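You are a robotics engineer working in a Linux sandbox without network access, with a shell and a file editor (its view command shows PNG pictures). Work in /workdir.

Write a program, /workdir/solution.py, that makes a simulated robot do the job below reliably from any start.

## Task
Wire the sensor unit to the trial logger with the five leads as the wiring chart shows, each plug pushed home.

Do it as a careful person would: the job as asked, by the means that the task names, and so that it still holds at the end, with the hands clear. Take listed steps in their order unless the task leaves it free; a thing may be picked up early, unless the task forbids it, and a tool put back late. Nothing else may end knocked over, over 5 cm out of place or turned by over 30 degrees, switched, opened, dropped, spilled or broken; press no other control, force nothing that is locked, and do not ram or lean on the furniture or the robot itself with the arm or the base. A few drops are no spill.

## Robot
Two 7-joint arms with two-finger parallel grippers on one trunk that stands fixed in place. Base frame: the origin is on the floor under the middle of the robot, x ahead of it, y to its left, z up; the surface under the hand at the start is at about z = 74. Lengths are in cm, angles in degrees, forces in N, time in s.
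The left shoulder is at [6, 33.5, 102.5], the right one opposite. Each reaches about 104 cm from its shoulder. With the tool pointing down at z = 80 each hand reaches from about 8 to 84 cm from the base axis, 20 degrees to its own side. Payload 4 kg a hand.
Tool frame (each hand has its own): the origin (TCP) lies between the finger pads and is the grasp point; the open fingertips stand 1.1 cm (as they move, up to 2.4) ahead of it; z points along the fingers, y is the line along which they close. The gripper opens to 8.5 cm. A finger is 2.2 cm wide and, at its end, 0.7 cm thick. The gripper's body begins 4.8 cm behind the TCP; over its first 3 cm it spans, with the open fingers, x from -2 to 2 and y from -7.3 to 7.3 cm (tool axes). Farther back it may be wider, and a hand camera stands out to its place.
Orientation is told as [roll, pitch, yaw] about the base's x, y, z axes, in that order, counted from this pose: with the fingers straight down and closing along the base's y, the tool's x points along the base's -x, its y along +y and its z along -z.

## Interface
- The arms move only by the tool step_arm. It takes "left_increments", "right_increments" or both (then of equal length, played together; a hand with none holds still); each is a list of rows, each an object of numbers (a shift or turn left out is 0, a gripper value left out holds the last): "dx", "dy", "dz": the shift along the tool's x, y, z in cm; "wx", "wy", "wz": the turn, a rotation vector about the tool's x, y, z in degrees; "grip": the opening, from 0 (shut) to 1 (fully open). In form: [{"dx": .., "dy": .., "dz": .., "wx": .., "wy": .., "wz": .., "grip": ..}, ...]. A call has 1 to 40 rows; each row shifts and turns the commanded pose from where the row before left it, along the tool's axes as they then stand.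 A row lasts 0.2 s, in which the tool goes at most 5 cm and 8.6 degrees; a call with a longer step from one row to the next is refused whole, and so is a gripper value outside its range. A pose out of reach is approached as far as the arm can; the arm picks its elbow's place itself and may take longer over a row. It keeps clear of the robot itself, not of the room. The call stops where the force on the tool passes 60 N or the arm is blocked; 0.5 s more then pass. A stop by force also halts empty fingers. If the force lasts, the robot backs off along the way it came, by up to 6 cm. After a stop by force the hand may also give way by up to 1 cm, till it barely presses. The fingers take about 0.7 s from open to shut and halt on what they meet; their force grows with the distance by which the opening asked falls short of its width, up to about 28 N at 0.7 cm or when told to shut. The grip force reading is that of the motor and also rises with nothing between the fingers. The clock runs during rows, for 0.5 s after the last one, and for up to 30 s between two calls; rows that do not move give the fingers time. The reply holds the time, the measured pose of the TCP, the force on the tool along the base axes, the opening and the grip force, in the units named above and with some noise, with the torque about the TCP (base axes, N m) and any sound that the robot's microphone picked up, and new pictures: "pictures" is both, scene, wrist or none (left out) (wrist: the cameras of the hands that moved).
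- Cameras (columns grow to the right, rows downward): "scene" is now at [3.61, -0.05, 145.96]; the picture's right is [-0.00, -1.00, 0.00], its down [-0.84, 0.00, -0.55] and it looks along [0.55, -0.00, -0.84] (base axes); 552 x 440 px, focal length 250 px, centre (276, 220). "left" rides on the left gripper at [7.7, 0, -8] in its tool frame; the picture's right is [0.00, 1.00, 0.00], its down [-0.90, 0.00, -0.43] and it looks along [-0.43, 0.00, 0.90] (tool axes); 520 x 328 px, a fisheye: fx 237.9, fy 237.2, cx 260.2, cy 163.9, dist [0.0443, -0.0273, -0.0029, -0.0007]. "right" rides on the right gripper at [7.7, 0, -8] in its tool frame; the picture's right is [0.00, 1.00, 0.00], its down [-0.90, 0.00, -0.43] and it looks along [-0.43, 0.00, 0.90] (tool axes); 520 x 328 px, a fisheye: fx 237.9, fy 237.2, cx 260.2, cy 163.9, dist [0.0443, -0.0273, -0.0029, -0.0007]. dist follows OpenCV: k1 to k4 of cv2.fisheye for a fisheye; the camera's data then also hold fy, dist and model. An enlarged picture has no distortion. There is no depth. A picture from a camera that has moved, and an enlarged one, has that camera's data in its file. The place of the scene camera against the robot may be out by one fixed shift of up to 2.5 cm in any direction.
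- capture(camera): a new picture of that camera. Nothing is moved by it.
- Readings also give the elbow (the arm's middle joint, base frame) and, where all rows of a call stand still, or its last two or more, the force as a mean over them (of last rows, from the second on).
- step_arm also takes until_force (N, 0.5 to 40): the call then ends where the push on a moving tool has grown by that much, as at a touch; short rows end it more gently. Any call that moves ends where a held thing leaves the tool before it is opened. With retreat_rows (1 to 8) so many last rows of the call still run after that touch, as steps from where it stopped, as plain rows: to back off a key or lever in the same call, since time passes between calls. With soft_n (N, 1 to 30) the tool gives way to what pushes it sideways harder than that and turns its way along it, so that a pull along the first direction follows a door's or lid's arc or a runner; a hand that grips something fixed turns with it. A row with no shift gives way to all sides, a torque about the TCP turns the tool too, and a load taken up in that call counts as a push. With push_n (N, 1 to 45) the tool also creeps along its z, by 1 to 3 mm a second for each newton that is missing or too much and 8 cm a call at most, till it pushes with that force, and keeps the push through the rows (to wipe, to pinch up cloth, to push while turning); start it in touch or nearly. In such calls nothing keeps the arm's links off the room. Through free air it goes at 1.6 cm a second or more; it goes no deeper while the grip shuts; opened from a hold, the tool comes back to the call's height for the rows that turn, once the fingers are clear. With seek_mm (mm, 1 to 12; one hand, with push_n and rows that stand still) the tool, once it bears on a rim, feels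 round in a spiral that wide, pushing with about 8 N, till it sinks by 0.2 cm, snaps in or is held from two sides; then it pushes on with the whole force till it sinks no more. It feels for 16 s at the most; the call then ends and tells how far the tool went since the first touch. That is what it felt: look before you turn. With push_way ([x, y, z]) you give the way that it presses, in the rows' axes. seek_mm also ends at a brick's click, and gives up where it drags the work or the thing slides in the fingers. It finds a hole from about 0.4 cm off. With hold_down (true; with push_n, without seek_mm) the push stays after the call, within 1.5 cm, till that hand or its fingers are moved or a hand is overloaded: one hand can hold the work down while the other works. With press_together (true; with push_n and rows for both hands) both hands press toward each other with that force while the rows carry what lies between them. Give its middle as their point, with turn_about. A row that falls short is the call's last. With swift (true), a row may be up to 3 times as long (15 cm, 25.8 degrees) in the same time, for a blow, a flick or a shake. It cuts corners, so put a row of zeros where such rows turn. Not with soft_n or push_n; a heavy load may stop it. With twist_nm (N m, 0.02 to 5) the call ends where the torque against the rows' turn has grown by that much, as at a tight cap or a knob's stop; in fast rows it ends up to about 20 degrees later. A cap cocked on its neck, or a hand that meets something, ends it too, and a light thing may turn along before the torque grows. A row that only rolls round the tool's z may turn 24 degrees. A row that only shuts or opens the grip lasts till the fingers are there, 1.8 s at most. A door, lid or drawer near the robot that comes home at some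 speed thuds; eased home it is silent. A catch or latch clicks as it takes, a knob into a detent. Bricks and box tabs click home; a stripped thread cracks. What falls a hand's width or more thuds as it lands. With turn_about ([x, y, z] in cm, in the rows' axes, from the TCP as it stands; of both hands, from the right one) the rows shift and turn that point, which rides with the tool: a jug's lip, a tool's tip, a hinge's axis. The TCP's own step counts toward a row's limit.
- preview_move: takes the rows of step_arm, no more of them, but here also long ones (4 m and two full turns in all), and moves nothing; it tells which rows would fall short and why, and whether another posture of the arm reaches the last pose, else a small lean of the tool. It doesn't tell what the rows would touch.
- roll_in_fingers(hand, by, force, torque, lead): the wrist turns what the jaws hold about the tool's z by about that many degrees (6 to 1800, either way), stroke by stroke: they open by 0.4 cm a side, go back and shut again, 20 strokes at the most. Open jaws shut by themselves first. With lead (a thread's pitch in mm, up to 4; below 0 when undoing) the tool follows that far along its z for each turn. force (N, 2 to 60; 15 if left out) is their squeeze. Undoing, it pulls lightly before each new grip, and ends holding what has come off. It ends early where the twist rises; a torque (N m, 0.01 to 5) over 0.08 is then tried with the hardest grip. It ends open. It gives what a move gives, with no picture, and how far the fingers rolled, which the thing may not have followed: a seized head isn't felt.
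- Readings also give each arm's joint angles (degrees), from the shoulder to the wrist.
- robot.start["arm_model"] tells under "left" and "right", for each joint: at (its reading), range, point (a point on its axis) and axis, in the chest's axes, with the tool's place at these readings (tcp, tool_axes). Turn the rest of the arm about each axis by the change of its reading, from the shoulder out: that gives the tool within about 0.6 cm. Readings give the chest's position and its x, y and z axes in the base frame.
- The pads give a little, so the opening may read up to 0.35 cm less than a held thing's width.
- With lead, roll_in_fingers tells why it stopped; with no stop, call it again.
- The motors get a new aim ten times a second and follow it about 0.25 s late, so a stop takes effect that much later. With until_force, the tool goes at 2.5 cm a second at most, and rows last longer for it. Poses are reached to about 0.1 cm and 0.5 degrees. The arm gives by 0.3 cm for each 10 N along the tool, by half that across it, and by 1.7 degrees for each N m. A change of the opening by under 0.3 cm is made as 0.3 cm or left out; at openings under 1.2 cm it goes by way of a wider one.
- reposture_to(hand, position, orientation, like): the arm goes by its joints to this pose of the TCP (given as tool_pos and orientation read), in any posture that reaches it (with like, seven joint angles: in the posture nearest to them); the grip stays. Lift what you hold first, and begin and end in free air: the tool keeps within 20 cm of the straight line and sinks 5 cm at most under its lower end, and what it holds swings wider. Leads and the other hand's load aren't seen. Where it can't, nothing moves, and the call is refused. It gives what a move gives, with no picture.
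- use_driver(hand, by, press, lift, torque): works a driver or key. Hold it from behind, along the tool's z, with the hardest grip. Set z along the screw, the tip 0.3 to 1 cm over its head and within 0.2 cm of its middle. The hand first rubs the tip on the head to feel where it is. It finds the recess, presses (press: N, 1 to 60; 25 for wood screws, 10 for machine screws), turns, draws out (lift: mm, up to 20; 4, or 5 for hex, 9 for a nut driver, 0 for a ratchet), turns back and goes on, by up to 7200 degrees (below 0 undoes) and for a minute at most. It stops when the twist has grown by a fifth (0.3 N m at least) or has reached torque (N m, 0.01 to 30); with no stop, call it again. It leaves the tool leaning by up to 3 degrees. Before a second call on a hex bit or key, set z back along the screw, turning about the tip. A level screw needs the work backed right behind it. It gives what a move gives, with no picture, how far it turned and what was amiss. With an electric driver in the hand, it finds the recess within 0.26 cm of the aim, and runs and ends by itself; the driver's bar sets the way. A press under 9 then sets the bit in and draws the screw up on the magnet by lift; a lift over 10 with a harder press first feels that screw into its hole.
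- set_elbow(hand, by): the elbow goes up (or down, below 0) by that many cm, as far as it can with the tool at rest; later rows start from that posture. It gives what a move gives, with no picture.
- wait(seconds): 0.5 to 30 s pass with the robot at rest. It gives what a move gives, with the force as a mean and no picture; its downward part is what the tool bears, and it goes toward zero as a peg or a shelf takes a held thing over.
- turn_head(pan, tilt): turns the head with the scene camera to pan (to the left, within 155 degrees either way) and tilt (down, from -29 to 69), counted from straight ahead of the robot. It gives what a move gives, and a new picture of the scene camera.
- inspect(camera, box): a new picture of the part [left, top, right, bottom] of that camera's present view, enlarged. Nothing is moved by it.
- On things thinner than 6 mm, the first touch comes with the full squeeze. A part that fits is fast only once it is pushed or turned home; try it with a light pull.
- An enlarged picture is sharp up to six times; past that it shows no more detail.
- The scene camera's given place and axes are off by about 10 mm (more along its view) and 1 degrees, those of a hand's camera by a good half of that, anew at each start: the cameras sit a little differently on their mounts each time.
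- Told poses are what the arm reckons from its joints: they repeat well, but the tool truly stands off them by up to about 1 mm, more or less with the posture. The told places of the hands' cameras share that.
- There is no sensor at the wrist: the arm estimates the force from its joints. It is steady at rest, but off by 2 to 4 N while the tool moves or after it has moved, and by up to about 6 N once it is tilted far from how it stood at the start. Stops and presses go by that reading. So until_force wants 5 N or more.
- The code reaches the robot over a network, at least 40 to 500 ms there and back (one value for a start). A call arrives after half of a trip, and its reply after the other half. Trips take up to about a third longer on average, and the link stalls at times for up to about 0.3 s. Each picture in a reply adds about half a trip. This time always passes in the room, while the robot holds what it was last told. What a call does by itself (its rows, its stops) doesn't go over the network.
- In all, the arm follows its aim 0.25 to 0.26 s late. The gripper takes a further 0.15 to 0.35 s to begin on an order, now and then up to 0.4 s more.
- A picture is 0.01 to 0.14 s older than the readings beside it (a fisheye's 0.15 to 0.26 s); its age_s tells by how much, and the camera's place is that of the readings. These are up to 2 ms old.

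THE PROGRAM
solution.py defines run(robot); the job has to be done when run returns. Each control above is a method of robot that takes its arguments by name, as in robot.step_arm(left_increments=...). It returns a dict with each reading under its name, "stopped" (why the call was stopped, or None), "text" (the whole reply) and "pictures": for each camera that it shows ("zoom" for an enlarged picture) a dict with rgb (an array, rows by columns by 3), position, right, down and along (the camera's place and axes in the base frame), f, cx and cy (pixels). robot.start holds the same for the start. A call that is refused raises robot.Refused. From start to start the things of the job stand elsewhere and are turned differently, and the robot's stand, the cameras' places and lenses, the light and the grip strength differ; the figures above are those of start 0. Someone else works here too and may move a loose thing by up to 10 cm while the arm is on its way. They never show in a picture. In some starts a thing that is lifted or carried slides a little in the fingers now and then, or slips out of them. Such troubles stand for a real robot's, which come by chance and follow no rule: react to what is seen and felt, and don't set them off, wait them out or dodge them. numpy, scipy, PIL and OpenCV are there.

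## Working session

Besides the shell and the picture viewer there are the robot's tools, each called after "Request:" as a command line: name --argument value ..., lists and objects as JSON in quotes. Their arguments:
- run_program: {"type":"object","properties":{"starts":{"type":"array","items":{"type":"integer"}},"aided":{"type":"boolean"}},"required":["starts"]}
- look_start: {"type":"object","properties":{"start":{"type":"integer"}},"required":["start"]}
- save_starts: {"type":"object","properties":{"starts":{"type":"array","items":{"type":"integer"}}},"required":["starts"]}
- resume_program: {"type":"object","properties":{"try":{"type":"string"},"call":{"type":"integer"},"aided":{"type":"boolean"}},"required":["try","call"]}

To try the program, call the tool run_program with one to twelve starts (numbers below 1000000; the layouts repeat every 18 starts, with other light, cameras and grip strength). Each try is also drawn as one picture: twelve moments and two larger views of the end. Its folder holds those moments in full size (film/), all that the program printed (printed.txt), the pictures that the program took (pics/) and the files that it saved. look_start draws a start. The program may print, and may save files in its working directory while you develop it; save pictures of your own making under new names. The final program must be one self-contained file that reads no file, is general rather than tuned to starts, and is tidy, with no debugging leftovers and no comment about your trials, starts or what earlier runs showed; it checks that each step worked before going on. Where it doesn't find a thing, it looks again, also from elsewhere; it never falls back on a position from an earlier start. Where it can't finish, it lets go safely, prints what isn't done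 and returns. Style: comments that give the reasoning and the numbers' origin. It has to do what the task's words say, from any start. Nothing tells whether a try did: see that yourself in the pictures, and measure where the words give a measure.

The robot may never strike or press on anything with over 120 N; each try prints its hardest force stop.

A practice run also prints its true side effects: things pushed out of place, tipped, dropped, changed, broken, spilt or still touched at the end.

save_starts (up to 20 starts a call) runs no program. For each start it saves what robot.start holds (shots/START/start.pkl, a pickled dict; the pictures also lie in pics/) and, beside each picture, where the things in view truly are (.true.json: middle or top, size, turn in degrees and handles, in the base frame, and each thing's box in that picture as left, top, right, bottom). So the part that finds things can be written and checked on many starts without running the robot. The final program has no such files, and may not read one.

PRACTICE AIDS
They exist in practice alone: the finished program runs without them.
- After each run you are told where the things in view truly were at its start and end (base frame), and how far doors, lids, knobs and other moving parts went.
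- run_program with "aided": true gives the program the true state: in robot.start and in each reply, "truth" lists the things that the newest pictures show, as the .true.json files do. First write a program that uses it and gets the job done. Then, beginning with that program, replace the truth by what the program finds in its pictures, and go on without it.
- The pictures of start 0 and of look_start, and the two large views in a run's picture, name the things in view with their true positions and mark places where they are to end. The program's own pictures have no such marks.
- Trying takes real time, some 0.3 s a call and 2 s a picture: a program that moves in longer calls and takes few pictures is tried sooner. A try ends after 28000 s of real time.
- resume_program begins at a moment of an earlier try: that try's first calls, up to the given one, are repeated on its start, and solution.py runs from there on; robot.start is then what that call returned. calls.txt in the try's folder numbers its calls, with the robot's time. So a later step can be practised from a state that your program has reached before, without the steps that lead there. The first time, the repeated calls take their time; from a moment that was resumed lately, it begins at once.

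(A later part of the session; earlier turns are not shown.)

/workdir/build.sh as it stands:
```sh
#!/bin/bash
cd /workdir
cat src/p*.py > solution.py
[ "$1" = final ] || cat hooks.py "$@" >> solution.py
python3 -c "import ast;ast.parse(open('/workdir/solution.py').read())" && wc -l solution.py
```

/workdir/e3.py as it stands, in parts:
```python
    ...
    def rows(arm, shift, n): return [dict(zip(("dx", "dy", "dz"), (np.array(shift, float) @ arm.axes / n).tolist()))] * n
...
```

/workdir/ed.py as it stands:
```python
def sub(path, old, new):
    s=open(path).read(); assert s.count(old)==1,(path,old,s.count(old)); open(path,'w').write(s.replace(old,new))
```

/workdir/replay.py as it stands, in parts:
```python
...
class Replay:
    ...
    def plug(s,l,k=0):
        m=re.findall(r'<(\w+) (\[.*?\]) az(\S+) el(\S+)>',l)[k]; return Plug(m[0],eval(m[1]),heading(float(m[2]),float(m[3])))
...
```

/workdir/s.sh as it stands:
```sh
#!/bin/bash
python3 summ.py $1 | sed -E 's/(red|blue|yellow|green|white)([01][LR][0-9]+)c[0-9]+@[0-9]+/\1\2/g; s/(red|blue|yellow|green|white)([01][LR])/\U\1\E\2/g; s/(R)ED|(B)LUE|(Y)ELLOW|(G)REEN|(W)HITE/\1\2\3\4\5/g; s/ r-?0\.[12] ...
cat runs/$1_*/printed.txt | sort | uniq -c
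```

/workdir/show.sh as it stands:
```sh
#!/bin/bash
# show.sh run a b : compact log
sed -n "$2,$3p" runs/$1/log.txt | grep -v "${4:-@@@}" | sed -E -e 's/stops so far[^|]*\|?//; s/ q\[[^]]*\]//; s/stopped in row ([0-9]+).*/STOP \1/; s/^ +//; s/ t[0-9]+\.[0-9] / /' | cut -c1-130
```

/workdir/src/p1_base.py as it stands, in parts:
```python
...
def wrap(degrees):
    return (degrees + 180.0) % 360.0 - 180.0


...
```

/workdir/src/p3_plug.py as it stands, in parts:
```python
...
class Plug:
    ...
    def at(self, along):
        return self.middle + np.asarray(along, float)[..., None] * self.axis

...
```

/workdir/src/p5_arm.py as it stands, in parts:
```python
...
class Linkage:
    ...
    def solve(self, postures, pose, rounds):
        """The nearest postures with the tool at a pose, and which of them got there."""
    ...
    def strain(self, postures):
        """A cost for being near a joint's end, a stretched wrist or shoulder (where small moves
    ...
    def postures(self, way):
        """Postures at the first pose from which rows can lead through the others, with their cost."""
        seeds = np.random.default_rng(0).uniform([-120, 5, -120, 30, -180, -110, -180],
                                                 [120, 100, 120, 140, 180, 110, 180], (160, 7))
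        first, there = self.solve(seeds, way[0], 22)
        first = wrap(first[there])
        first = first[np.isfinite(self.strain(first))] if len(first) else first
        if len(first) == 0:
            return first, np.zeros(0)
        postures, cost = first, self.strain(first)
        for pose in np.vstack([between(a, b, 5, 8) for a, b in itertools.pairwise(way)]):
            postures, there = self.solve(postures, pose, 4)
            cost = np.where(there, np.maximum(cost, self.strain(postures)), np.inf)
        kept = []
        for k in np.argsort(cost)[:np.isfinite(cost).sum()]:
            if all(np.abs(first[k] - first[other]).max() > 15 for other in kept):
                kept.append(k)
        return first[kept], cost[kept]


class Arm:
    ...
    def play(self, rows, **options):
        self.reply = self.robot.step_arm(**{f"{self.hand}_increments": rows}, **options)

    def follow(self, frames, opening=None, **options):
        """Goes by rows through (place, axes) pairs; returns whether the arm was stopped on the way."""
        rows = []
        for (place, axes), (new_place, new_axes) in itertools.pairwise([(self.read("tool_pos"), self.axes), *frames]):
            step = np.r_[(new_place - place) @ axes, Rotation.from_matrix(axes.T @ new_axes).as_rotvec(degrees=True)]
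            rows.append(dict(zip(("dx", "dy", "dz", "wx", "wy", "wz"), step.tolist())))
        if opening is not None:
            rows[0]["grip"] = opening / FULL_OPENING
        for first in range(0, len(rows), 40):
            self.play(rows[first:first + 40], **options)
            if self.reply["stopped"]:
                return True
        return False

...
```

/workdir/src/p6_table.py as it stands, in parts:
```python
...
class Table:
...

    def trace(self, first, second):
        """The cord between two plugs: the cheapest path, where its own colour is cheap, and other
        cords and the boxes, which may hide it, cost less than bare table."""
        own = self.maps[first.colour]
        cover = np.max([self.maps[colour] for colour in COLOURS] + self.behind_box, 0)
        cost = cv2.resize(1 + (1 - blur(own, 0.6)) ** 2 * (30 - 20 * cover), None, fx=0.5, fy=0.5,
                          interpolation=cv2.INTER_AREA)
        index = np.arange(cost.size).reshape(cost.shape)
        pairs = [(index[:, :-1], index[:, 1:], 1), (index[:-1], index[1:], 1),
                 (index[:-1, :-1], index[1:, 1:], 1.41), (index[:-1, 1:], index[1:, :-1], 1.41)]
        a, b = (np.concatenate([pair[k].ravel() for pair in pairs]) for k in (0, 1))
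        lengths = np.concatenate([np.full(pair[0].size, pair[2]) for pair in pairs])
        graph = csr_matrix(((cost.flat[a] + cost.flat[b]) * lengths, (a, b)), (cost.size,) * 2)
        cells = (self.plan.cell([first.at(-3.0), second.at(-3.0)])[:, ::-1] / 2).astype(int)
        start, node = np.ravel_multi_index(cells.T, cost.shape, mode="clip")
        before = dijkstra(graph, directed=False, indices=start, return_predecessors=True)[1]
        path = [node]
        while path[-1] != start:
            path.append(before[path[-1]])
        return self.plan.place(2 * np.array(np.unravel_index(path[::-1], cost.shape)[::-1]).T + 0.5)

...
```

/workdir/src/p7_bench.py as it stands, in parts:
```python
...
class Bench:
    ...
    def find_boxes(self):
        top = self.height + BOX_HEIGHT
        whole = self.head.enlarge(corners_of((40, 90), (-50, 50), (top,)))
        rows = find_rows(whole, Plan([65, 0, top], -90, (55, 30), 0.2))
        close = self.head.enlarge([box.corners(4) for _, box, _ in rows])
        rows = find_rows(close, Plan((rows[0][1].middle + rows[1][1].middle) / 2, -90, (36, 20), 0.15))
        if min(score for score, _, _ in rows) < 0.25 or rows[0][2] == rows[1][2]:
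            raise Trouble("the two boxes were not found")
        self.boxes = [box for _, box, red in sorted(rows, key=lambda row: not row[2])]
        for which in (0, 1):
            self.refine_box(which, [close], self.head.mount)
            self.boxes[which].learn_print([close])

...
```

```bash
cd /workdir && python3 - <<'E'
from ed import sub
sub('src/p5_arm.py','''        first, there = self.solve(seeds, way[0], 22)
        first = wrap(first[there])
        first = first[np.isfinite(self.strain(first))] if len(first) else first
        if len(first) == 0:
            return first, np.zeros(0)
        postures, cost = first, self.strain(first)
''','''        starts, there = self.solve(seeds, way[0], 22)
        starts = wrap(starts)[there & np.isfinite(self.strain(wrap(starts)))]
        if len(starts) == 0:
            return starts, np.zeros(0)
        postures, cost = starts, self.strain(starts)
''')
sub('src/p5_arm.py','''            if all(np.abs(first[k] - first[other]).max() > 15 for other in kept):
                kept.append(k)
        return first[kept], cost[kept]
''','''            if all(np.abs(starts[k] - starts[other]).max() > 15 for other in kept):
                kept.append(k)
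        return starts[kept], cost[kept]
''')
sub('src/p5_arm.py','''        for first in range(0, len(rows), 40):
            self.play(rows[first:first + 40], **options)
''','''        for done in range(0, len(rows), 40):       # a call takes 40 rows
            self.play(rows[done:done + 40], **options)
''')
sub('src/p6_table.py','def trace(self, first, second):','def trace(self, plug, mate):')
sub('src/p6_table.py','own = self.maps[first.colour]','own = self.maps[plug.colour]')
sub('src/p6_table.py','[first.at(-3.0), second.at(-3.0)]','[plug.at(-3.0), mate.at(-3.0)]')
sub('src/p7_bench.py','[box for _, box, red in sorted(rows','[box for _, box, _ in sorted(rows')
E
./build.sh && python3 -c "print([(18*k+l) for k,l in zip(range(700,2000,53),(0,2,3,7,12,14,4,6,8,15,1,9))])"
```

```text
1993 solution.py
[12600, 13556, 14511, 15469, 16428, 17384, 18328, 19284, 20240, 21201, 22141, 23103]
```

Request:
run_program --starts '[12600,13556,14511,15469,16428,17384,18328,19284,20240,21201,22141,23103]'

```text
start 12600: the program ran to its end; ended at 1548 s after 721 calls; force stops 0; side effects: none; picture: runs/030_start12600/film.png
truly, at the start (base frame, cm): red lead middle [47.8, -4.7, 74.3]; red plug middle [54.2, 19.1, 74.7], turned 151.0 degrees; red plug middle [45.8, -29.5, 74.7], turned -3.0 degrees; blue lead middle [55.8, -4.4, 74.3]; blue plug middle [60.9, 19.9, 74.7], turned 169.0 degrees; blue plug middle [51.1, -28.8, 74.7], turned -11.0 degrees; yellow lead middle [46.7, 15.3, 74.3]; yellow plug middle [51.2, 39.6, 74.7], turned 169.0 degrees; yellow plug middle [42.9, -9.2, 74.7], turned -8.0 degrees; green lead middle [56.7, 8.0, 74.4]; green plug middle [55.6, 32.9, 74.7], turned -177.0 degrees; green plug middle [59.3, -16.7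, 74.7], turned 8.0 degrees; white lead middle [48.0, 6.0, 74.5]; white plug middle [46.9, 30.4, 74.7], turned -175.0 degrees; white plug middle [44.1, -18.3, 74.7], turned -10.0 degrees; trial logger middle [70.8, -7.8, 76.4], turned -104.0 degrees
truly, at the end (base frame, cm): red lead middle [66.8, 7.5, 81.3]; red plug middle [70.6, 25.1, 80.9], turned 46.0 degrees; red plug middle [52.7, -8.0, 74.7], turned -94.0 degrees; blue lead middle [73.6, 7.5, 82.7]; blue plug middle [70.8, 21.2, 79.4], turned 2.0 degrees; blue plug middle [72.0, 0.2, 79.4], turned 116.0 degrees; yellow lead middle [75.9, 1.5, 86.6]; yellow plug middle [70.9, 17.2, 79.4], turned -4.0 degrees; yellow plug middle [69.7, -11.5, 79.4], turned 136.0 degrees; green lead middle [70.1, 2.5, 87.1]; green plug middle [71.1, 13.2, 79.4], turned 42.0 degrees; green plug middle [68.9, -15.4, 79.4], turned 174.0 degrees; white lead middle [78.5, -0.8, 86.0]; white plug middle [71.2, 9.2, 79.4], turned 12.0 degrees; white plug middle [70.4, -7.6, 79.4], turned 144.0 degrees; trial logger middle [70.4, -7.6, 76.4], turned -101.0 degrees
Setback: the red plug is not in its socket.
Setback: the red lead could not be laid out anew.
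Setback: the red lead could not be laid out anew.
Setback: the left arm was stopped on its way.
Setback: the red lead could not be laid out anew.
Setback: the red lead could not be laid out anew.
Not done: the red lead is not in the sensor unit.
Not done: the red lead is not in the trial logger.
^^^^^^^^^^^^^^^^^^^^^^^^^
  File "solution.py", line 1941, in call
    if s.n > _LIMIT: raise RuntimeError('call limit')
                     ^^^^^^^^^^^^^^^^^^^^^^^^^^^^^^^^
RuntimeError: call limit

start 13556: the program ran to its end; ended at 808 s after 473 calls; force stops 0; side effects: none; picture: runs/030_start13556/film.png
truly, at the start (base frame, cm): red lead middle [40.8, 10.3, 74.3]; red plug middle [40.0, 35.1, 74.7], turned -179.0 degrees; red plug middle [41.6, -14.6, 74.7], turned 2.0 degrees; blue lead middle [53.5, 11.5, 74.3]; blue plug middle [55.0, 36.4, 74.7], turned 176.0 degrees; blue plug middle [52.1, -13.3, 74.7], turned -3.0 degrees; yellow lead middle [31.5, 9.5, 74.3]; yellow plug middle [30.5, 34.4, 74.7], turned -178.0 degrees; yellow plug middle [32.4, -15.4, 74.7], turned 3.0 degrees; green lead middle [48.3, -1.5, 74.3]; green plug middle [44.9, 23.2, 74.7], turned -173.0 degrees; green plug middle [51.7, -26.1, 74.7], turned 8.0 degrees; white lead middle [35.6, -4.8, 74.3]; white plug middle [34.5, 20.0, 74.7], turned -178.0 degrees; white plug middle [36.8, -29.7, 74.7], turned 3.0 degrees; sensor unit middle [59.7, 18.2, 76.4], turned -92.0 degrees
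truly, at the end (base frame, cm): red lead middle [66.2, 13.9, 87.4]; red plug middle [60.1, 26.2, 79.4], turned 95.0 degrees; red plug middle [63.7, -2.8, 79.4], turned -173.0 degrees; blue lead middle [67.0, 11.6, 90.0]; blue plug middle [59.9, 22.2, 79.4], turned 5.0 degrees; blue plug middle [63.1, 1.1, 79.4], turned 145.0 degrees; yellow lead middle [67.8, 5.3, 86.9]; yellow plug middle [59.8, 18.2, 79.4], turned -12.0 degrees; yellow plug middle [65.0, -10.7, 79.4], turned -141.0 degrees; green lead middle [66.8, 2.1, 88.2]; green plug middle [59.6, 14.2, 79.4], turned 39.0 degrees; green plug middle [65.6, -14.7, 79.4], turned -173.0 degrees; white lead middle [67.5, 6.2, 86.5]; white plug middle [59.4, 10.2, 79.4], turned 14.0 degrees; white plug middle [64.4, -6.8, 79.4], turned -175.0 degrees

start 14511: the program ran to its end; ended at 867 s after 482 calls; force stops 0; side effects: none; picture: runs/030_start14511/film.png
truly, at the start (base frame, cm): red lead middle [28.9, -1.2, 74.3]; red plug middle [29.4, 23.7, 74.7], turned 178.0 degrees; red plug middle [28.5, -26.1, 74.7], turned -1.0 degrees; blue lead middle [49.7, 2.6, 74.3]; blue plug middle [49.1, 27.5, 74.7], turned -179.0 degrees; blue plug middle [50.4, -22.3, 74.7], turned 2.0 degrees; yellow lead middle [25.0, 13.7, 74.3]; yellow plug middle [24.1, 38.6, 74.7], turned -178.0 degrees; yellow plug middle [26.0, -11.1, 74.7], turned 3.0 degrees; green lead middle [44.1, 15.7, 74.3]; green plug middle [48.6, 40.2, 74.7], turned 169.0 degrees; green plug middle [39.6, -8.8, 74.7], turned -10.0 degrees; white lead middle [31.9, 14.6, 74.3]; white plug middle [30.1, 39.4, 74.7], turned -176.0 degrees; white plug middle [33.8, -10.2, 74.7], turned 5.0 degrees; trial logger middle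 [59.2, -2.5, 76.4], turned -86.0 degrees
truly, at the end (base frame, cm): red lead middle [63.8, 16.5, 86.8]; red plug middle [57.4, 31.2, 79.4], turned 32.0 degrees; red plug middle [59.0, 1.5, 79.4], turned -173.0 degrees; blue lead middle [60.1, 13.5, 84.0]; blue plug middle [57.5, 27.2, 79.4], turned -145.0 degrees; blue plug middle [58.7, 5.5, 79.4], turned -179.0 degrees; yellow lead middle [63.8, 7.7, 86.7]; yellow plug middle [57.6, 23.2, 79.4], turned 12.0 degrees; yellow plug middle [59.5, -6.5, 79.4], turned 159.0 degrees; green lead middle [63.3, 4.6, 88.8]; green plug middle [57.7, 19.2, 79.4], turned 5.0 degrees; green plug middle [59.8, -10.5, 79.4], turned 178.0 degrees; white lead middle [64.9, 9.6, 86.0]; white plug middle [57.8, 15.2, 79.4], turned 11.0 degrees; white plug middle [59.2, -2.5, 79.4], turned 162.0 degrees; sensor unit middle [57.6, 23.2, 76.4], turned -88.0 degrees

start 15469: the program ran to its end; ended at 890 s after 503 calls; force stops 0; side effects: none; picture: runs/030_start15469/film.png
truly, at the start (base frame, cm): red lead middle [36.2, 3.3, 74.3]; red plug middle [35.2, 28.2, 74.7], turned -178.0 degrees; red plug middle [37.1, -21.6, 74.7], turned 3.0 degrees; blue lead middle [48.5, 14.7, 74.3]; blue plug middle [48.5, 39.6, 74.8], turned 15.0 degrees; blue plug middle [48.1, -10.2, 74.7], turned 179.0 degrees; yellow lead middle [25.7, 12.2, 74.3]; yellow plug middle [24.8, 37.1, 74.7], turned -178.0 degrees; yellow plug middle [26.7, -12.6, 74.7], turned 3.0 degrees; green lead middle [45.7, 1.5, 74.3]; green plug middle [41.9, 26.1, 74.7], turned -172.0 degrees; green plug middle [49.6, -23.1, 74.7], turned 9.0 degrees; white lead middle [31.6, 4.0, 74.3]; white plug middle [30.3, 28.9, 74.7], turned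 -177.0 degrees; white plug middle [32.9, -20.8, 74.7], turned 4.0 degrees; trial logger middle [57.7, -2.9, 76.4], turned -85.0 degrees
truly, at the end (base frame, cm): red lead middle [55.6, 17.2, 83.8]; red plug middle [53.2, 30.0, 79.4], turned 54.0 degrees; red plug middle [57.4, 1.1, 79.4], turned -165.0 degrees; blue lead middle [56.9, 15.5, 84.2]; blue plug middle [53.8, 26.0, 79.4], turned -103.0 degrees; blue plug middle [57.1, 5.0, 79.4], turned -34.0 degrees; yellow lead middle [62.4, 8.4, 85.6]; yellow plug middle [54.4, 22.1, 79.4], turned 21.0 degrees; yellow plug middle [58.1, -6.9, 79.4], turned 168.0 degrees; green lead middle [61.3, 5.7, 87.9]; green plug middle [55.0, 18.1, 79.4], turned 42.0 degrees; green plug middle [58.4, -10.9, 79.4], turned -170.0 degrees; white lead middle [62.9, 9.4, 87.4]; white plug middle [55.6, 14.1, 79.4], turned 76.0 degrees; white plug middle [57.7, -2.9, 79.4], turned -175.0 degrees; sensor unit middle [54.4, 22.1, 76.4], turned -82.0 degrees

start 16428: the program ran to its end; ended at 877 s after 512 calls; force stops 0; side effects: none; picture: runs/030_start16428/film.png
truly, at the start (base frame, cm): red lead middle [35.5, 10.5, 74.3]; red plug middle [37.0, 35.4, 74.7], turned 174.0 degrees; red plug middle [34.9, -14.4, 74.7], turned -1.0 degrees; blue lead middle [44.9, 18.6, 74.3]; blue plug middle [45.2, 43.5, 74.7], turned 179.0 degrees; blue plug middle [44.7, -6.3, 74.7], turned 0.0 degrees; yellow lead middle [33.3, 24.6, 74.3]; yellow plug middle [38.2, 49.0, 74.7], turned 168.0 degrees; yellow plug middle [28.5, 0.2, 74.7], turned -11.0 degrees; green lead middle [41.0, 9.6, 74.3]; green plug middle [42.5, 34.4, 74.7], turned 176.0 degrees; green plug middle [39.6, -15.3, 74.7], turned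 -3.0 degrees; white lead middle [28.4, 13.6, 74.3]; white plug middle [30.3, 38.4, 74.7], turned 175.0 degrees; white plug middle [26.6, -11.2, 74.7], turned -4.0 degrees; trial logger middle [56.5, 1.7, 76.4], turned -106.0 degrees
truly, at the end (base frame, cm): red lead middle [62.3, 21.0, 88.4]; red plug middle [57.5, 34.7, 79.4], turned 8.0 degrees; red plug middle [57.6, 5.6, 79.4], turned 165.0 degrees; blue lead middle [63.4, 21.7, 89.7]; blue plug middle [57.2, 30.7, 79.6], turned 48.0 degrees; blue plug middle [58.8, 9.4, 79.4], turned 162.0 degrees; yellow lead middle [55.6, 13.8, 81.8]; yellow plug middle [56.8, 26.8, 79.4], turned 22.0 degrees; yellow plug middle [55.4, -2.1, 79.4], turned -151.0 degrees; green lead middle [60.9, 9.1, 86.9]; green plug middle [56.4, 22.8, 79.4], turned 24.0 degrees; green plug middle [54.3, -6.0, 79.4], turned 163.0 degrees; white lead middle [63.5, 12.9, 86.7]; white plug middle [56.0, 18.8, 79.4], turned 25.0 degrees; white plug middle [56.6, 1.7, 79.4], turned 172.0 degrees; sensor unit middle [56.8, 26.8, 76.4], turned -95.0 degrees

start 17384: the program ran to its end; ended at 734 s after 443 calls; force stops 0; side effects: none; picture: runs/030_start17384/film.png
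truly, at the start (base frame, cm): red lead middle [46.2, 4.7, 74.3]; red plug middle [46.0, 29.6, 74.7], turned -180.0 degrees; red plug middle [46.5, -20.2, 74.7], turned 1.0 degrees; blue lead middle [57.3, 4.9, 74.3]; blue plug middle [57.9, 29.8, 74.7], turned 178.0 degrees; blue plug middle [56.9, -20.0, 74.7], turned -1.0 degrees; yellow lead middle [41.0, -9.4, 74.3]; yellow plug middle [39.1, 15.5, 74.7], turned -176.0 degrees; yellow plug middle [43.1, -34.2, 74.7], turned 6.0 degrees; green lead middle [54.5, -4.1, 74.3]; green plug middle [53.4, 20.7, 74.7], turned -178.0 degrees; green plug middle [55.7, -29.0, 74.7], turned 3.0 degrees; white lead middle [42.7, 1.2, 74.3]; white plug middle [42.6, 26.0, 74.7], turned 179.0 degrees; white plug middle [43.5, -23.7, 74.7], turned 4.0 degrees; sensor unit middle [68.9, 12.2, 76.4], turned -80.0 degrees
truly, at the end (base frame, cm): red lead middle [72.7, 6.5, 86.9]; red plug middle [67.5, 20.1, 79.4], turned 56.0 degrees; red plug middle [66.9, -9.1, 79.4], turned 174.0 degrees; blue lead middle [73.9, 3.4, 86.9]; blue plug middle [68.2, 16.2, 79.4], turned 14.0 degrees; blue plug middle [67.6, -5.2, 79.4], turned 130.0 degrees; yellow lead middle [73.4, -3.2, 85.2]; yellow plug middle [68.9, 12.2, 79.4], turned 1.0 degrees; yellow plug middle [65.6, -17.0, 79.4], turned 179.0 degrees; green lead middle [72.7, -7.7, 85.7]; green plug middle [69.6, 8.3, 79.4], turned 7.0 degrees; green plug middle [65.0, -21.0, 79.4], turned 130.0 degrees; white lead middle [75.1, -5.9, 83.9]; white plug middle [70.3, 4.4, 79.4], turned 5.0 degrees; white plug middle [66.3, -13.1, 79.4], turned 111.0 degrees

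start 18328: the program ran to its end; ended at 754 s after 428 calls; force stops 0; side effects: none; picture: runs/030_start18328/film.png
truly, at the start (base frame, cm): red lead middle [47.8, -1.4, 74.4]; red plug middle [52.8, 22.9, 74.7], turned 168.0 degrees; red plug middle [44.3, -25.9, 74.7], turned -8.0 degrees; blue lead middle [59.3, 12.9, 74.3]; blue plug middle [59.3, 37.8, 74.7], turned 179.0 degrees; blue plug middle [59.3, -12.0, 74.7], turned 0.0 degrees; yellow lead middle [40.7, 7.3, 74.3]; yellow plug middle [41.5, 32.1, 74.7], turned 178.0 degrees; yellow plug middle [39.9, -17.6, 74.7], turned -1.0 degrees; green lead middle [53.3, 9.3, 74.3]; green plug middle [55.6, 33.8, 74.7], turned -6.0 degrees; green plug middle [49.8, -15.2, 74.7], turned 175.0 degrees; white lead middle [50.1, 1.6, 74.4]; white plug middle [45.7, 26.1, 74.7], turned -173.0 degrees; white plug middle [56.1, -22.5, 74.7], turned 20.0 degrees; sensor unit middle [69.9, 22.3, 76.4], turned -85.0 degrees
truly, at the end (base frame, cm): red lead middle [74.9, 16.7, 87.8]; red plug middle [69.2, 30.3, 79.4], turned 52.0 degrees; red plug middle [70.0, 1.4, 79.4], turned 171.0 degrees; blue lead middle [71.0, 19.4, 84.6]; blue plug middle [69.5, 26.3, 79.4], turned 54.0 degrees; blue plug middle [70.2, 5.4, 79.4], turned 172.0 degrees; yellow lead middle [74.7, 9.7, 86.9]; yellow plug middle [69.9, 22.3, 79.4], turned 33.0 degrees; yellow plug middle [69.7, -6.6, 79.4], turned -173.0 degrees; green lead middle [74.8, 2.8, 87.1]; green plug middle [70.2, 18.3, 79.4], turned 14.0 degrees; green plug middle [69.6, -10.6, 79.4], turned 117.0 degrees; white lead middle [77.3, 8.3, 87.5]; white plug middle [70.6, 14.3, 79.4], turned 16.0 degrees; white plug middle [69.9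, -2.6, 79.4], turned -167.0 degrees

start 19284: the program ran to its end; ended at 959 s after 543 calls; force stops 0; side effects: none; picture: runs/030_start19284/film.png
truly, at the start (base frame, cm): red lead middle [44.9, -5.0, 74.3]; red plug middle [45.5, 19.7, 74.7], turned 0.0 degrees; red plug middle [43.1, -29.7, 74.7], turned 178.0 degrees; blue lead middle [56.0, -2.2, 74.3]; blue plug middle [55.2, 22.7, 74.7], turned -179.0 degrees; blue plug middle [56.9, -27.0, 74.7], turned 2.0 degrees; yellow lead middle [36.8, 6.1, 74.3]; yellow plug middle [37.2, 30.9, 74.7], turned 179.0 degrees; yellow plug middle [36.5, -18.8, 74.7], turned 0.0 degrees; green lead middle [61.6, 15.5, 74.3]; green plug middle [65.0, 40.2, 74.7], turned 169.0 degrees; green plug middle [58.1, -9.1, 74.7], turned -6.0 degrees; white lead middle [45.3, 6.3, 74.3]; white plug middle [41.3, 30.8, 74.7], turned -173.0 degrees; white plug middle [48.3, -18.4, 74.7], turned 1.0 degrees; trial logger middle [67.2, -6.8, 76.4], turned -89.0 degrees
truly, at the end (base frame, cm): red lead middle [66.5, 13.8, 83.8]; red plug middle [65.1, 26.2, 79.4], turned 48.0 degrees; red plug middle [67.1, -2.8, 79.4], turned 180.0 degrees; blue lead middle [67.0, 13.6, 87.1]; blue plug middle [65.1, 22.2, 79.4], turned 43.0 degrees; blue plug middle [67.0, 1.2, 79.4], turned 177.0 degrees; yellow lead middle [70.5, 3.4, 89.4]; yellow plug middle [65.1, 18.2, 79.4], turned -7.0 degrees; yellow plug middle [67.3, -10.8, 79.4], turned 166.0 degrees; green lead middle [65.9, 2.5, 83.0]; green plug middle [65.1, 14.2, 79.4], turned 8.0 degrees; green plug middle [67.4, -14.8, 79.4], turned -59.0 degrees; white lead middle [72.1, 2.5, 90.1]; white plug middle [65.2, 10.2, 79.4], turned -6.0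 degrees; white plug middle [67.2, -6.9, 79.4], turned -167.0 degrees

start 20240: the program ran to its end; ended at 1062 s after 491 calls; force stops 0; side effects: none; picture: runs/030_start20240/film.png
truly, at the start (base frame, cm): red lead middle [46.1, -6.6, 74.3]; red plug middle [42.3, 18.0, 74.7], turned 1.0 degrees; red plug middle [49.2, -31.4, 74.7], turned -173.0 degrees; blue lead middle [58.1, -1.5, 74.2]; blue plug middle [54.6, 23.2, 74.7], turned -172.0 degrees; blue plug middle [61.8, -26.1, 75.0], turned 53.0 degrees; yellow lead middle [31.9, 2.7, 74.3]; yellow plug middle [31.2, 27.6, 74.7], turned -179.0 degrees; yellow plug middle [32.7, -22.2, 74.7], turned 2.0 degrees; green lead middle [50.3, 14.2, 74.3]; green plug middle [48.3, 39.0, 74.7], turned -176.0 degrees; green plug middle [52.4, -10.6, 74.7], turned 5.0 degrees; white lead middle [43.5, 13.9, 74.3]; white plug middle [43.5, 38.8, 74.7], turned 180.0 degrees; white plug middle [43.5, -10.9, 74.7], turned 0.0 degrees; sensor unit middle [62.7, 16.4, 76.4], turned -89.0 degrees
truly, at the end (base frame, cm): red lead middle [68.6, 9.6, 85.8]; red plug middle [62.6, 24.4, 79.4], turned 11.0 degrees; red plug middle [62.9, -5.5, 79.4], turned 171.0 degrees; blue lead middle [65.0, 6.6, 83.0]; blue plug middle [62.7, 20.4, 79.4], turned -117.0 degrees; blue plug middle [63.0, -1.5, 79.4], turned 175.0 degrees; yellow lead middle [68.1, 0.5, 86.1]; yellow plug middle [62.7, 16.4, 79.4], turned -7.0 degrees; yellow plug middle [62.6, -13.5, 79.4], turned 132.0 degrees; green lead middle [66.3, -0.5, 87.3]; green plug middle [62.5, -17.5, 79.4], turned -98.0 degrees; white lead middle [69.0, 2.4, 84.7]; white plug middle [62.9, 8.4, 79.4], turned -1.0 degrees; white plug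 middle [62.7, -9.5, 79.4], turned -103.0 degrees

start 21201: the program ran to its end; ended at 881 s after 517 calls; force stops 0; side effects: none; picture: runs/030_start21201/film.png
truly, at the start (base frame, cm): red lead middle [43.4, -16.3, 74.3]; red plug middle [42.8, 8.5, 74.7], turned -179.0 degrees; red plug middle [44.0, -41.2, 74.7], turned 2.0 degrees; blue lead middle [59.0, -14.7, 74.3]; blue plug middle [53.8, 9.7, 74.7], turned 13.0 degrees; blue plug middle [63.9, -39.1, 74.7], turned -170.0 degrees; yellow lead middle [29.9, -5.7, 74.3]; yellow plug middle [30.3, 19.2, 74.7], turned 179.0 degrees; yellow plug middle [29.5, -30.6, 74.7], turned 1.0 degrees; green lead middle [39.5, -14.8, 74.3]; green plug middle [40.7, 10.1, 74.7], turned 174.0 degrees; green plug middle [39.4, -39.7, 74.7], turned 0.0 degrees; white lead middle [37.0, 0.4, 74.3]; white plug middle [37.3, 25.2, 74.7], turned 177.0 degrees; white plug middle [30.3, -23.1, 74.8], turned 20.0 degrees; sensor unit middle [62.8, 6.9, 76.4], turned -89.0 degrees
truly, at the end (base frame, cm): red lead middle [64.2, -1.6, 88.8]; red plug middle [62.7, 14.9, 79.4], turned -136.0 degrees; red plug middle [59.2, -14.4, 79.4], turned -175.0 degrees; blue lead middle [60.0, -3.6, 82.6]; blue plug middle [62.7, 10.9, 79.4], turned 154.0 degrees; blue plug middle [59.0, -10.4, 79.4], turned 177.0 degrees; yellow lead middle [66.4, -8.6, 87.8]; yellow plug middle [62.8, 6.9, 79.4], turned -1.0 degrees; yellow plug middle [59.6, -22.4, 79.4], turned 150.0 degrees; green lead middle [65.4, -10.8, 89.2]; green plug middle [62.9, 2.9, 79.4], turned 28.0 degrees; green plug middle [59.8, -26.4, 79.4], turned -177.0 degrees; white lead middle [68.1, -12.3, 87.3]; white plug middle [63.0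, -1.1, 79.4], turned 2.0 degrees; white plug middle [59.4, -18.4, 79.4], turned 133.0 degrees

start 22141: the program ran to its end; ended at 749 s after 429 calls; force stops 0; side effects: none; picture: runs/030_start22141/film.png
truly, at the start (base frame, cm): red lead middle [36.3, -16.6, 74.3]; red plug middle [36.3, 8.3, 74.7], turned 179.0 degrees; red plug middle [36.3, -41.5, 74.7], turned 0.0 degrees; blue lead middle [46.5, -7.6, 74.3]; blue plug middle [45.8, 16.2, 74.7], turned 17.0 degrees; blue plug middle [47.3, -31.1, 74.7], turned -157.0 degrees; yellow lead middle [26.7, -13.4, 74.3]; yellow plug middle [28.0, 11.4, 74.7], turned 177.0 degrees; yellow plug middle [25.5, -38.3, 74.7], turned -2.0 degrees; green lead middle [45.2, 1.2, 74.4]; green plug middle [42.0, 25.9, 74.7], turned -173.0 degrees; green plug middle [48.5, -23.4, 74.7], turned 8.0 degrees; white lead middle [33.3, -5.8, 74.3]; white plug middle [32.7, 18.9, 74.7], turned 3.0 degrees; white plug middle [27.4, -29.5, 74.8], turned 136.0 degrees; sensor unit middle [56.0, 8.2, 76.4], turned -97.0 degrees
truly, at the end (base frame, cm): red lead middle [62.6, 1.1, 87.7]; red plug middle [57.0, 16.2, 79.4], turned -62.0 degrees; red plug middle [57.4, -13.2, 79.4], turned 175.0 degrees; blue lead middle [62.4, -0.7, 87.3]; blue plug middle [56.5, 12.2, 79.4], turned 30.0 degrees; blue plug middle [57.5, -9.2, 79.4], turned 180.0 degrees; yellow lead middle [61.1, -4.8, 87.9]; yellow plug middle [56.0, 8.2, 79.4], turned 30.0 degrees; yellow plug middle [57.0, -21.2, 79.4], turned -172.0 degrees; green lead middle [60.7, -9.0, 88.2]; green plug middle [55.5, 4.3, 79.4], turned -6.0 degrees; green plug middle [56.9, -25.2, 79.4], turned 178.0 degrees; white lead middle [63.4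, -10.0, 86.9]; white plug middle [55.0, 0.3, 79.4], turned 1.0 degrees; white plug middle [57.2, -17.2, 79.4], turned 114.0 degrees

start 23103: the program ran to its end; ended at 908 s after 481 calls; force stops 0; side effects: none; picture: runs/030_start23103/film.png
truly, at the start (base frame, cm): red lead middle [45.7, -0.6, 74.3]; red plug middle [38.9, 22.9, 74.7], turned 22.0 degrees; red plug middle [46.2, -25.3, 74.7], turned 176.0 degrees; blue lead middle [50.6, 10.9, 74.3]; blue plug middle [51.9, 35.7, 74.7], turned 177.0 degrees; blue plug middle [49.4, -14.0, 74.7], turned -2.0 degrees; yellow lead middle [32.4, 19.6, 74.4]; yellow plug middle [40.2, 42.8, 74.7], turned -16.0 degrees; yellow plug middle [31.2, -3.9, 74.7], turned -166.0 degrees; green lead middle [44.0, 11.4, 74.4]; green plug middle [45.0, 36.1, 74.7], turned 2.0 degrees; green plug middle [43.3, -13.2, 74.7], turned 179.0 degrees; white lead middle [35.1, 14.5, 74.3]; white plug middle [34.7, 39.2, 74.7], turned -10.0 degrees; white plug middle [35.7, -10.4, 74.7], turned 180.0 degrees; trial logger middle [59.6, -4.3, 76.4], turned -100.0 degrees
truly, at the end (base frame, cm): red lead middle [61.4, 14.6, 83.9]; red plug middle [60.8, 29.3, 79.4], turned -26.0 degrees; red plug middle [60.3, -0.4, 79.4], turned 173.0 degrees; blue lead middle [65.9, 11.7, 88.2]; blue plug middle [60.7, 25.3, 79.4], turned 46.0 degrees; blue plug middle [60.9, 3.6, 79.4], turned 173.0 degrees; yellow lead middle [64.1, 6.0, 89.0]; yellow plug middle [60.6, 21.3, 79.4], turned 26.0 degrees; yellow plug middle [58.9, -8.3, 79.4], turned 125.0 degrees; green lead middle [63.2, 3.5, 89.0]; green plug middle [60.5, 17.3, 79.4], turned 9.0 degrees; green plug middle [58.2, -12.2, 79.4], turned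 160.0 degrees; white lead middle [67.1, 3.0, 87.4]; white plug middle [60.4, 13.3, 79.4], turned 18.0 degrees; white plug middle [59.6, -4.3, 79.4], turned 129.0 degrees
```

```bash
cd /workdir && ./s.sh 030 700 | head -14; n=$(grep -n "!! see_home" runs/030_start12600/log.txt | head -1 | cut -d: -f1); ./show.sh 030_start12600 $((n-62)) $((n+3)) "solve_s\|follow"
```

```text
12600 t=1540 sh-w@77 W0L50 sh-w@174 W1L50 Y0L50 Y1L50 R1R50 R0R40 nosnap r1.17 nosnap r1.02 nosnap r1.01 nosnap r1.03 nosnap r1.03 nosnap r1.04 sh-g@579 G1R50 G0R50 sh-b@733 B0L50 B1L50 r1.14 REVISIT@889 [see_home the red plug is not in its socket@903] [revisit the red plug is not in its socket@906] LOOK_CLOSER@919 UNPLUG@940 heard: pop | stops s@956 LAY_OUT@960 [lay_out the red lead could not be laid out anew@964] LAY_OUT@991 [lay_out the red lead could not be laid out anew@995] LOOK_CLOSER@1010 LAY_OUT@1042 heard: thud | stops @1044 [lay_out the left arm was stopped on its way@1045] LOOK_CLOSER@1059 LAY_OUT@1091 heard: thud | stops @1097 LOOK_CLOSER@1109 LOOK_CLOSER@1130 LOOK_CLOSER@1151 L
13556 t=806 Y0L60 sh-y@137 Y1L50 W1R50 W0R50 R1R50 R0R50 sh-g@493 G1R50 G0R50 sh-b@646 sh-b@675 B0L60 B1L50 REVISIT@841 
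14511 t=864 Y0R60 sh-y@141 Y1L50 R1R50 sh-r@305 R0L50 W0L60 W1L50 sh-g@526 G0L60 G1L40 sh-b@678 B1R40 B0L60 r-0.47 REVISIT@830 REVISIT@865 r-0.37 
15469 t=888 Y0R60 sh-y@142 Y1L50 W1R50 W0L50 R1R50 R0R50 sh-g@506 sh-g@536 G1R50 G0R50 nosnap r0.31 RAKE@676 sh-b@709 sh-b@738 B0R60 B1L50 
16428 t=875 W1R40 sh-w@138 W0R50 sh-y@240 Y0R50 REF@290 Y1L50 R1R40 R0L60 sh-g@525 G1R50 G0R50 sh-b@681 sh-b@711 B1R40 nosnap r0.42 RAKE@785 B0L50 REVISIT@877 REVISIT@916 
17384 t=732 Y1R50 sh-y@137 Y0R50 W0L50 W1L50 R1R50 R0R50 sh-g@492 G0R50 G1L40 sh-b@649 B0L40 B1L50 
18328 t=752 Y1R50 sh-y@141 Y0L40 R1R50 R0L40 W1R50 W0L40 G0L50 G1L50 sh-b@604 sh-b@633 B1L50 B0L40 
19284 t=956 sh-g@74 TIP_BOX@86 sh-g@127 TIP_BOX@139 Y0L50 sh-y@241 Y1L50 W0L50 W1L50 R1R50 R0R50 sh-g@595 sh-g@625 G0L50 nosnap r0.41 RAKE@700 G1L50 sh-b@793 sh-b@822 B1R50 B0L50 
20240 t=1057 sh-b@74 TIP_BOX@86 Y0L60 Y1L50 R1R50 sh-r@318 R0R50 REF@405 W0L50 W1L40 sh-g@543 G0L50 G1L50 sh-b@698 sh-b@727 B1R50 B0R50 
21201 t=878 sh-b@74 TIP_BOX@86 sh-b@128 TIP_BOX@140 sh-b@178 TIP_BOX@190 W0L50 W1R50 Y0L50 sh-y@418 Y1L50 G1R60 sh-g@578 G0R50 R1R60 R0R50 B1R50 B0R50 
22141 t=746 W0L50 W1R50 Y1L60 Y0R50 R1R60 R0R50 sh-g@458 G0L50 G1L50 sh-b@613 B1L40 B0R50 
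23103 t=905 Y0R60 sh-y@141 Y1L50 W0R60 W1L50 G0L60 sh-g@433 G1L40 R1R50 R0R50 sh-b@652 sh-b@681 B1L50 B0R40 REVISIT@850 
      1 
      1                      ^^^^^^^^^^^^^^^^^^^^^^^^^^^^^^^^
>> enter_socket [left <blue [-0.23, 0.05, 2.53] az-0.7 el49.9> 1 -193.95]
>> sight_box [left 1]
#476 capture left pic114
= refine_box None
= sight_box .
#477 step l [70.94,0.23,86.67] o-39.9,-14.3 F[-0.3,2.2,0.1] w1.41/37.0 
#479 inspect left pic115
= fit_plug [<blue [72.7, -0.14, 84.91] az175.5 el-89.4> 0.93]
= fit_plug [<blue [72.82, -0.18, 84.87] az162.1 el-88.1> 0.93]
= measure_hold <blue [-0.28, 0.04, 2.48] az-0.6 el49.5>
= refine_box None
#480 step l [70.94,0.34,85.81] o-40.6,-14.1 F[-0.4,1.8,1.6] w1.41/36.4 
#481 step l [70.97,0.45,83.67] o-40.5,-13.4 F[0.0,0.9,3.0] w1.41/37.0 
= enter_socket 1.51
>> push [left 1.49 -193.95]
#482 step l [70.96,0.38,82.07] o-42.3,-13.7 F[-1.6,2.2,23.3] w1.41/36.9 heard: snap | 
#483 step l [70.98,0.38,82.1] o-41.3,-13.9 F[1.0,-0.2,9.1] w1.41/36.6 
#484 step l [70.98,0.38,82.11] o-40.9,-14.1 F[1.4,-1.0,5.1] w1.41/36.8 
#485 step l [70.92,0.47,81.81] o-40.3,-13.9 F[0.5,1.6,-0.2] w2.24/0.0 
#486 step l [67.73,1.24,85.69] o-40.5,-13.5 F[0.4,0.4,0.7] w2.24/0.2 
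= push True
>> see_home [left blue 1 -193.95 True]
#488 inspect left pic116
= fit_plug [<blue [72.75, -0.07, 80.49] az108.3 el-89.1> 0.98]
= measure_rise 0.01
>> leave_socket [left <blue [-0.23, 0.05, 2.53] az-0.7 el49.9> 1 [-193.95 7 20]]
#489 step l [64.2,2.15,93.31] o-20.0,-14.1 F[-0.7,1.7,2.8] w2.24/0.1 
>> rest [left]
#490 repo l [54.3,30.13,91.22] o23.0,97.8 F[0.1,1.6,0.8] w2.24/0.0 
#491 repo l [52.63,60.29,101.86] o40.4,-96.1 F[0.8,0.6,1.0] w2.24/0.1 
#492 repo l [41.94,54.05,102.01] o28.0,-65.0 F[-0.1,0.5,1.0] w2.24/0.2 
>> look []
#493 inspect scene pic117
#494 inspect scene pic118
#495 inspect scene pic119
>> recheck []
#496 inspect scene pic120
= fit_plug [<white [71.21, 9.08, 80.64] az22.2 el-89.6> 0.90]
= measure_rise 0.18
= fit_plug [<yellow [71.56, 17.06, 80.6] az14.7 el-89.4> 0.97]
= measure_rise 0.14
= fit_plug [<red [71.9, 25.09, 81.6] az-31.7 el-89.7> 0.97]
= measure_rise 1.14
>> revisit [red 0]
>> reach_socket [red 0]
#497 step l [41.98,54.04,102.02] o27.9,-65.0 F[0.2,0.3,0.8] w2.24/0.2 
#498 repo l [63.1,25.55,93.4] o-19.8,-2.4 F[-0.8,1.6,1.7] w2.24/0.1 
>> sight_box [left 0]
#500 capture left pic121
= refine_box None
= sight_box .
= reach_socket [left <red [-0.16, 0.0, 2.62] az0.0 el50.0> [-182.40 7 20]]
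#501 step l [66.86,25.22,86.17] o-40.0,-2.5 F[0.4,0.0,1.4] w2.24/0.1 
>> see_home [left red 0 -182.40 False]
#503 inspect left pic122
!! see_home the red plug is not in its socket
>> leave_socket [left <red [-0.16, 0.0, 2.62] az0.0 el50.0> 0 [-182.40 7 20]]
#504 step l [62.96,25.48,93.24] o-20.3,-2.2 F[-0.3,1.5,-0.6] w2.24/0.1 
!! revisit the red plug is not in its socket
```

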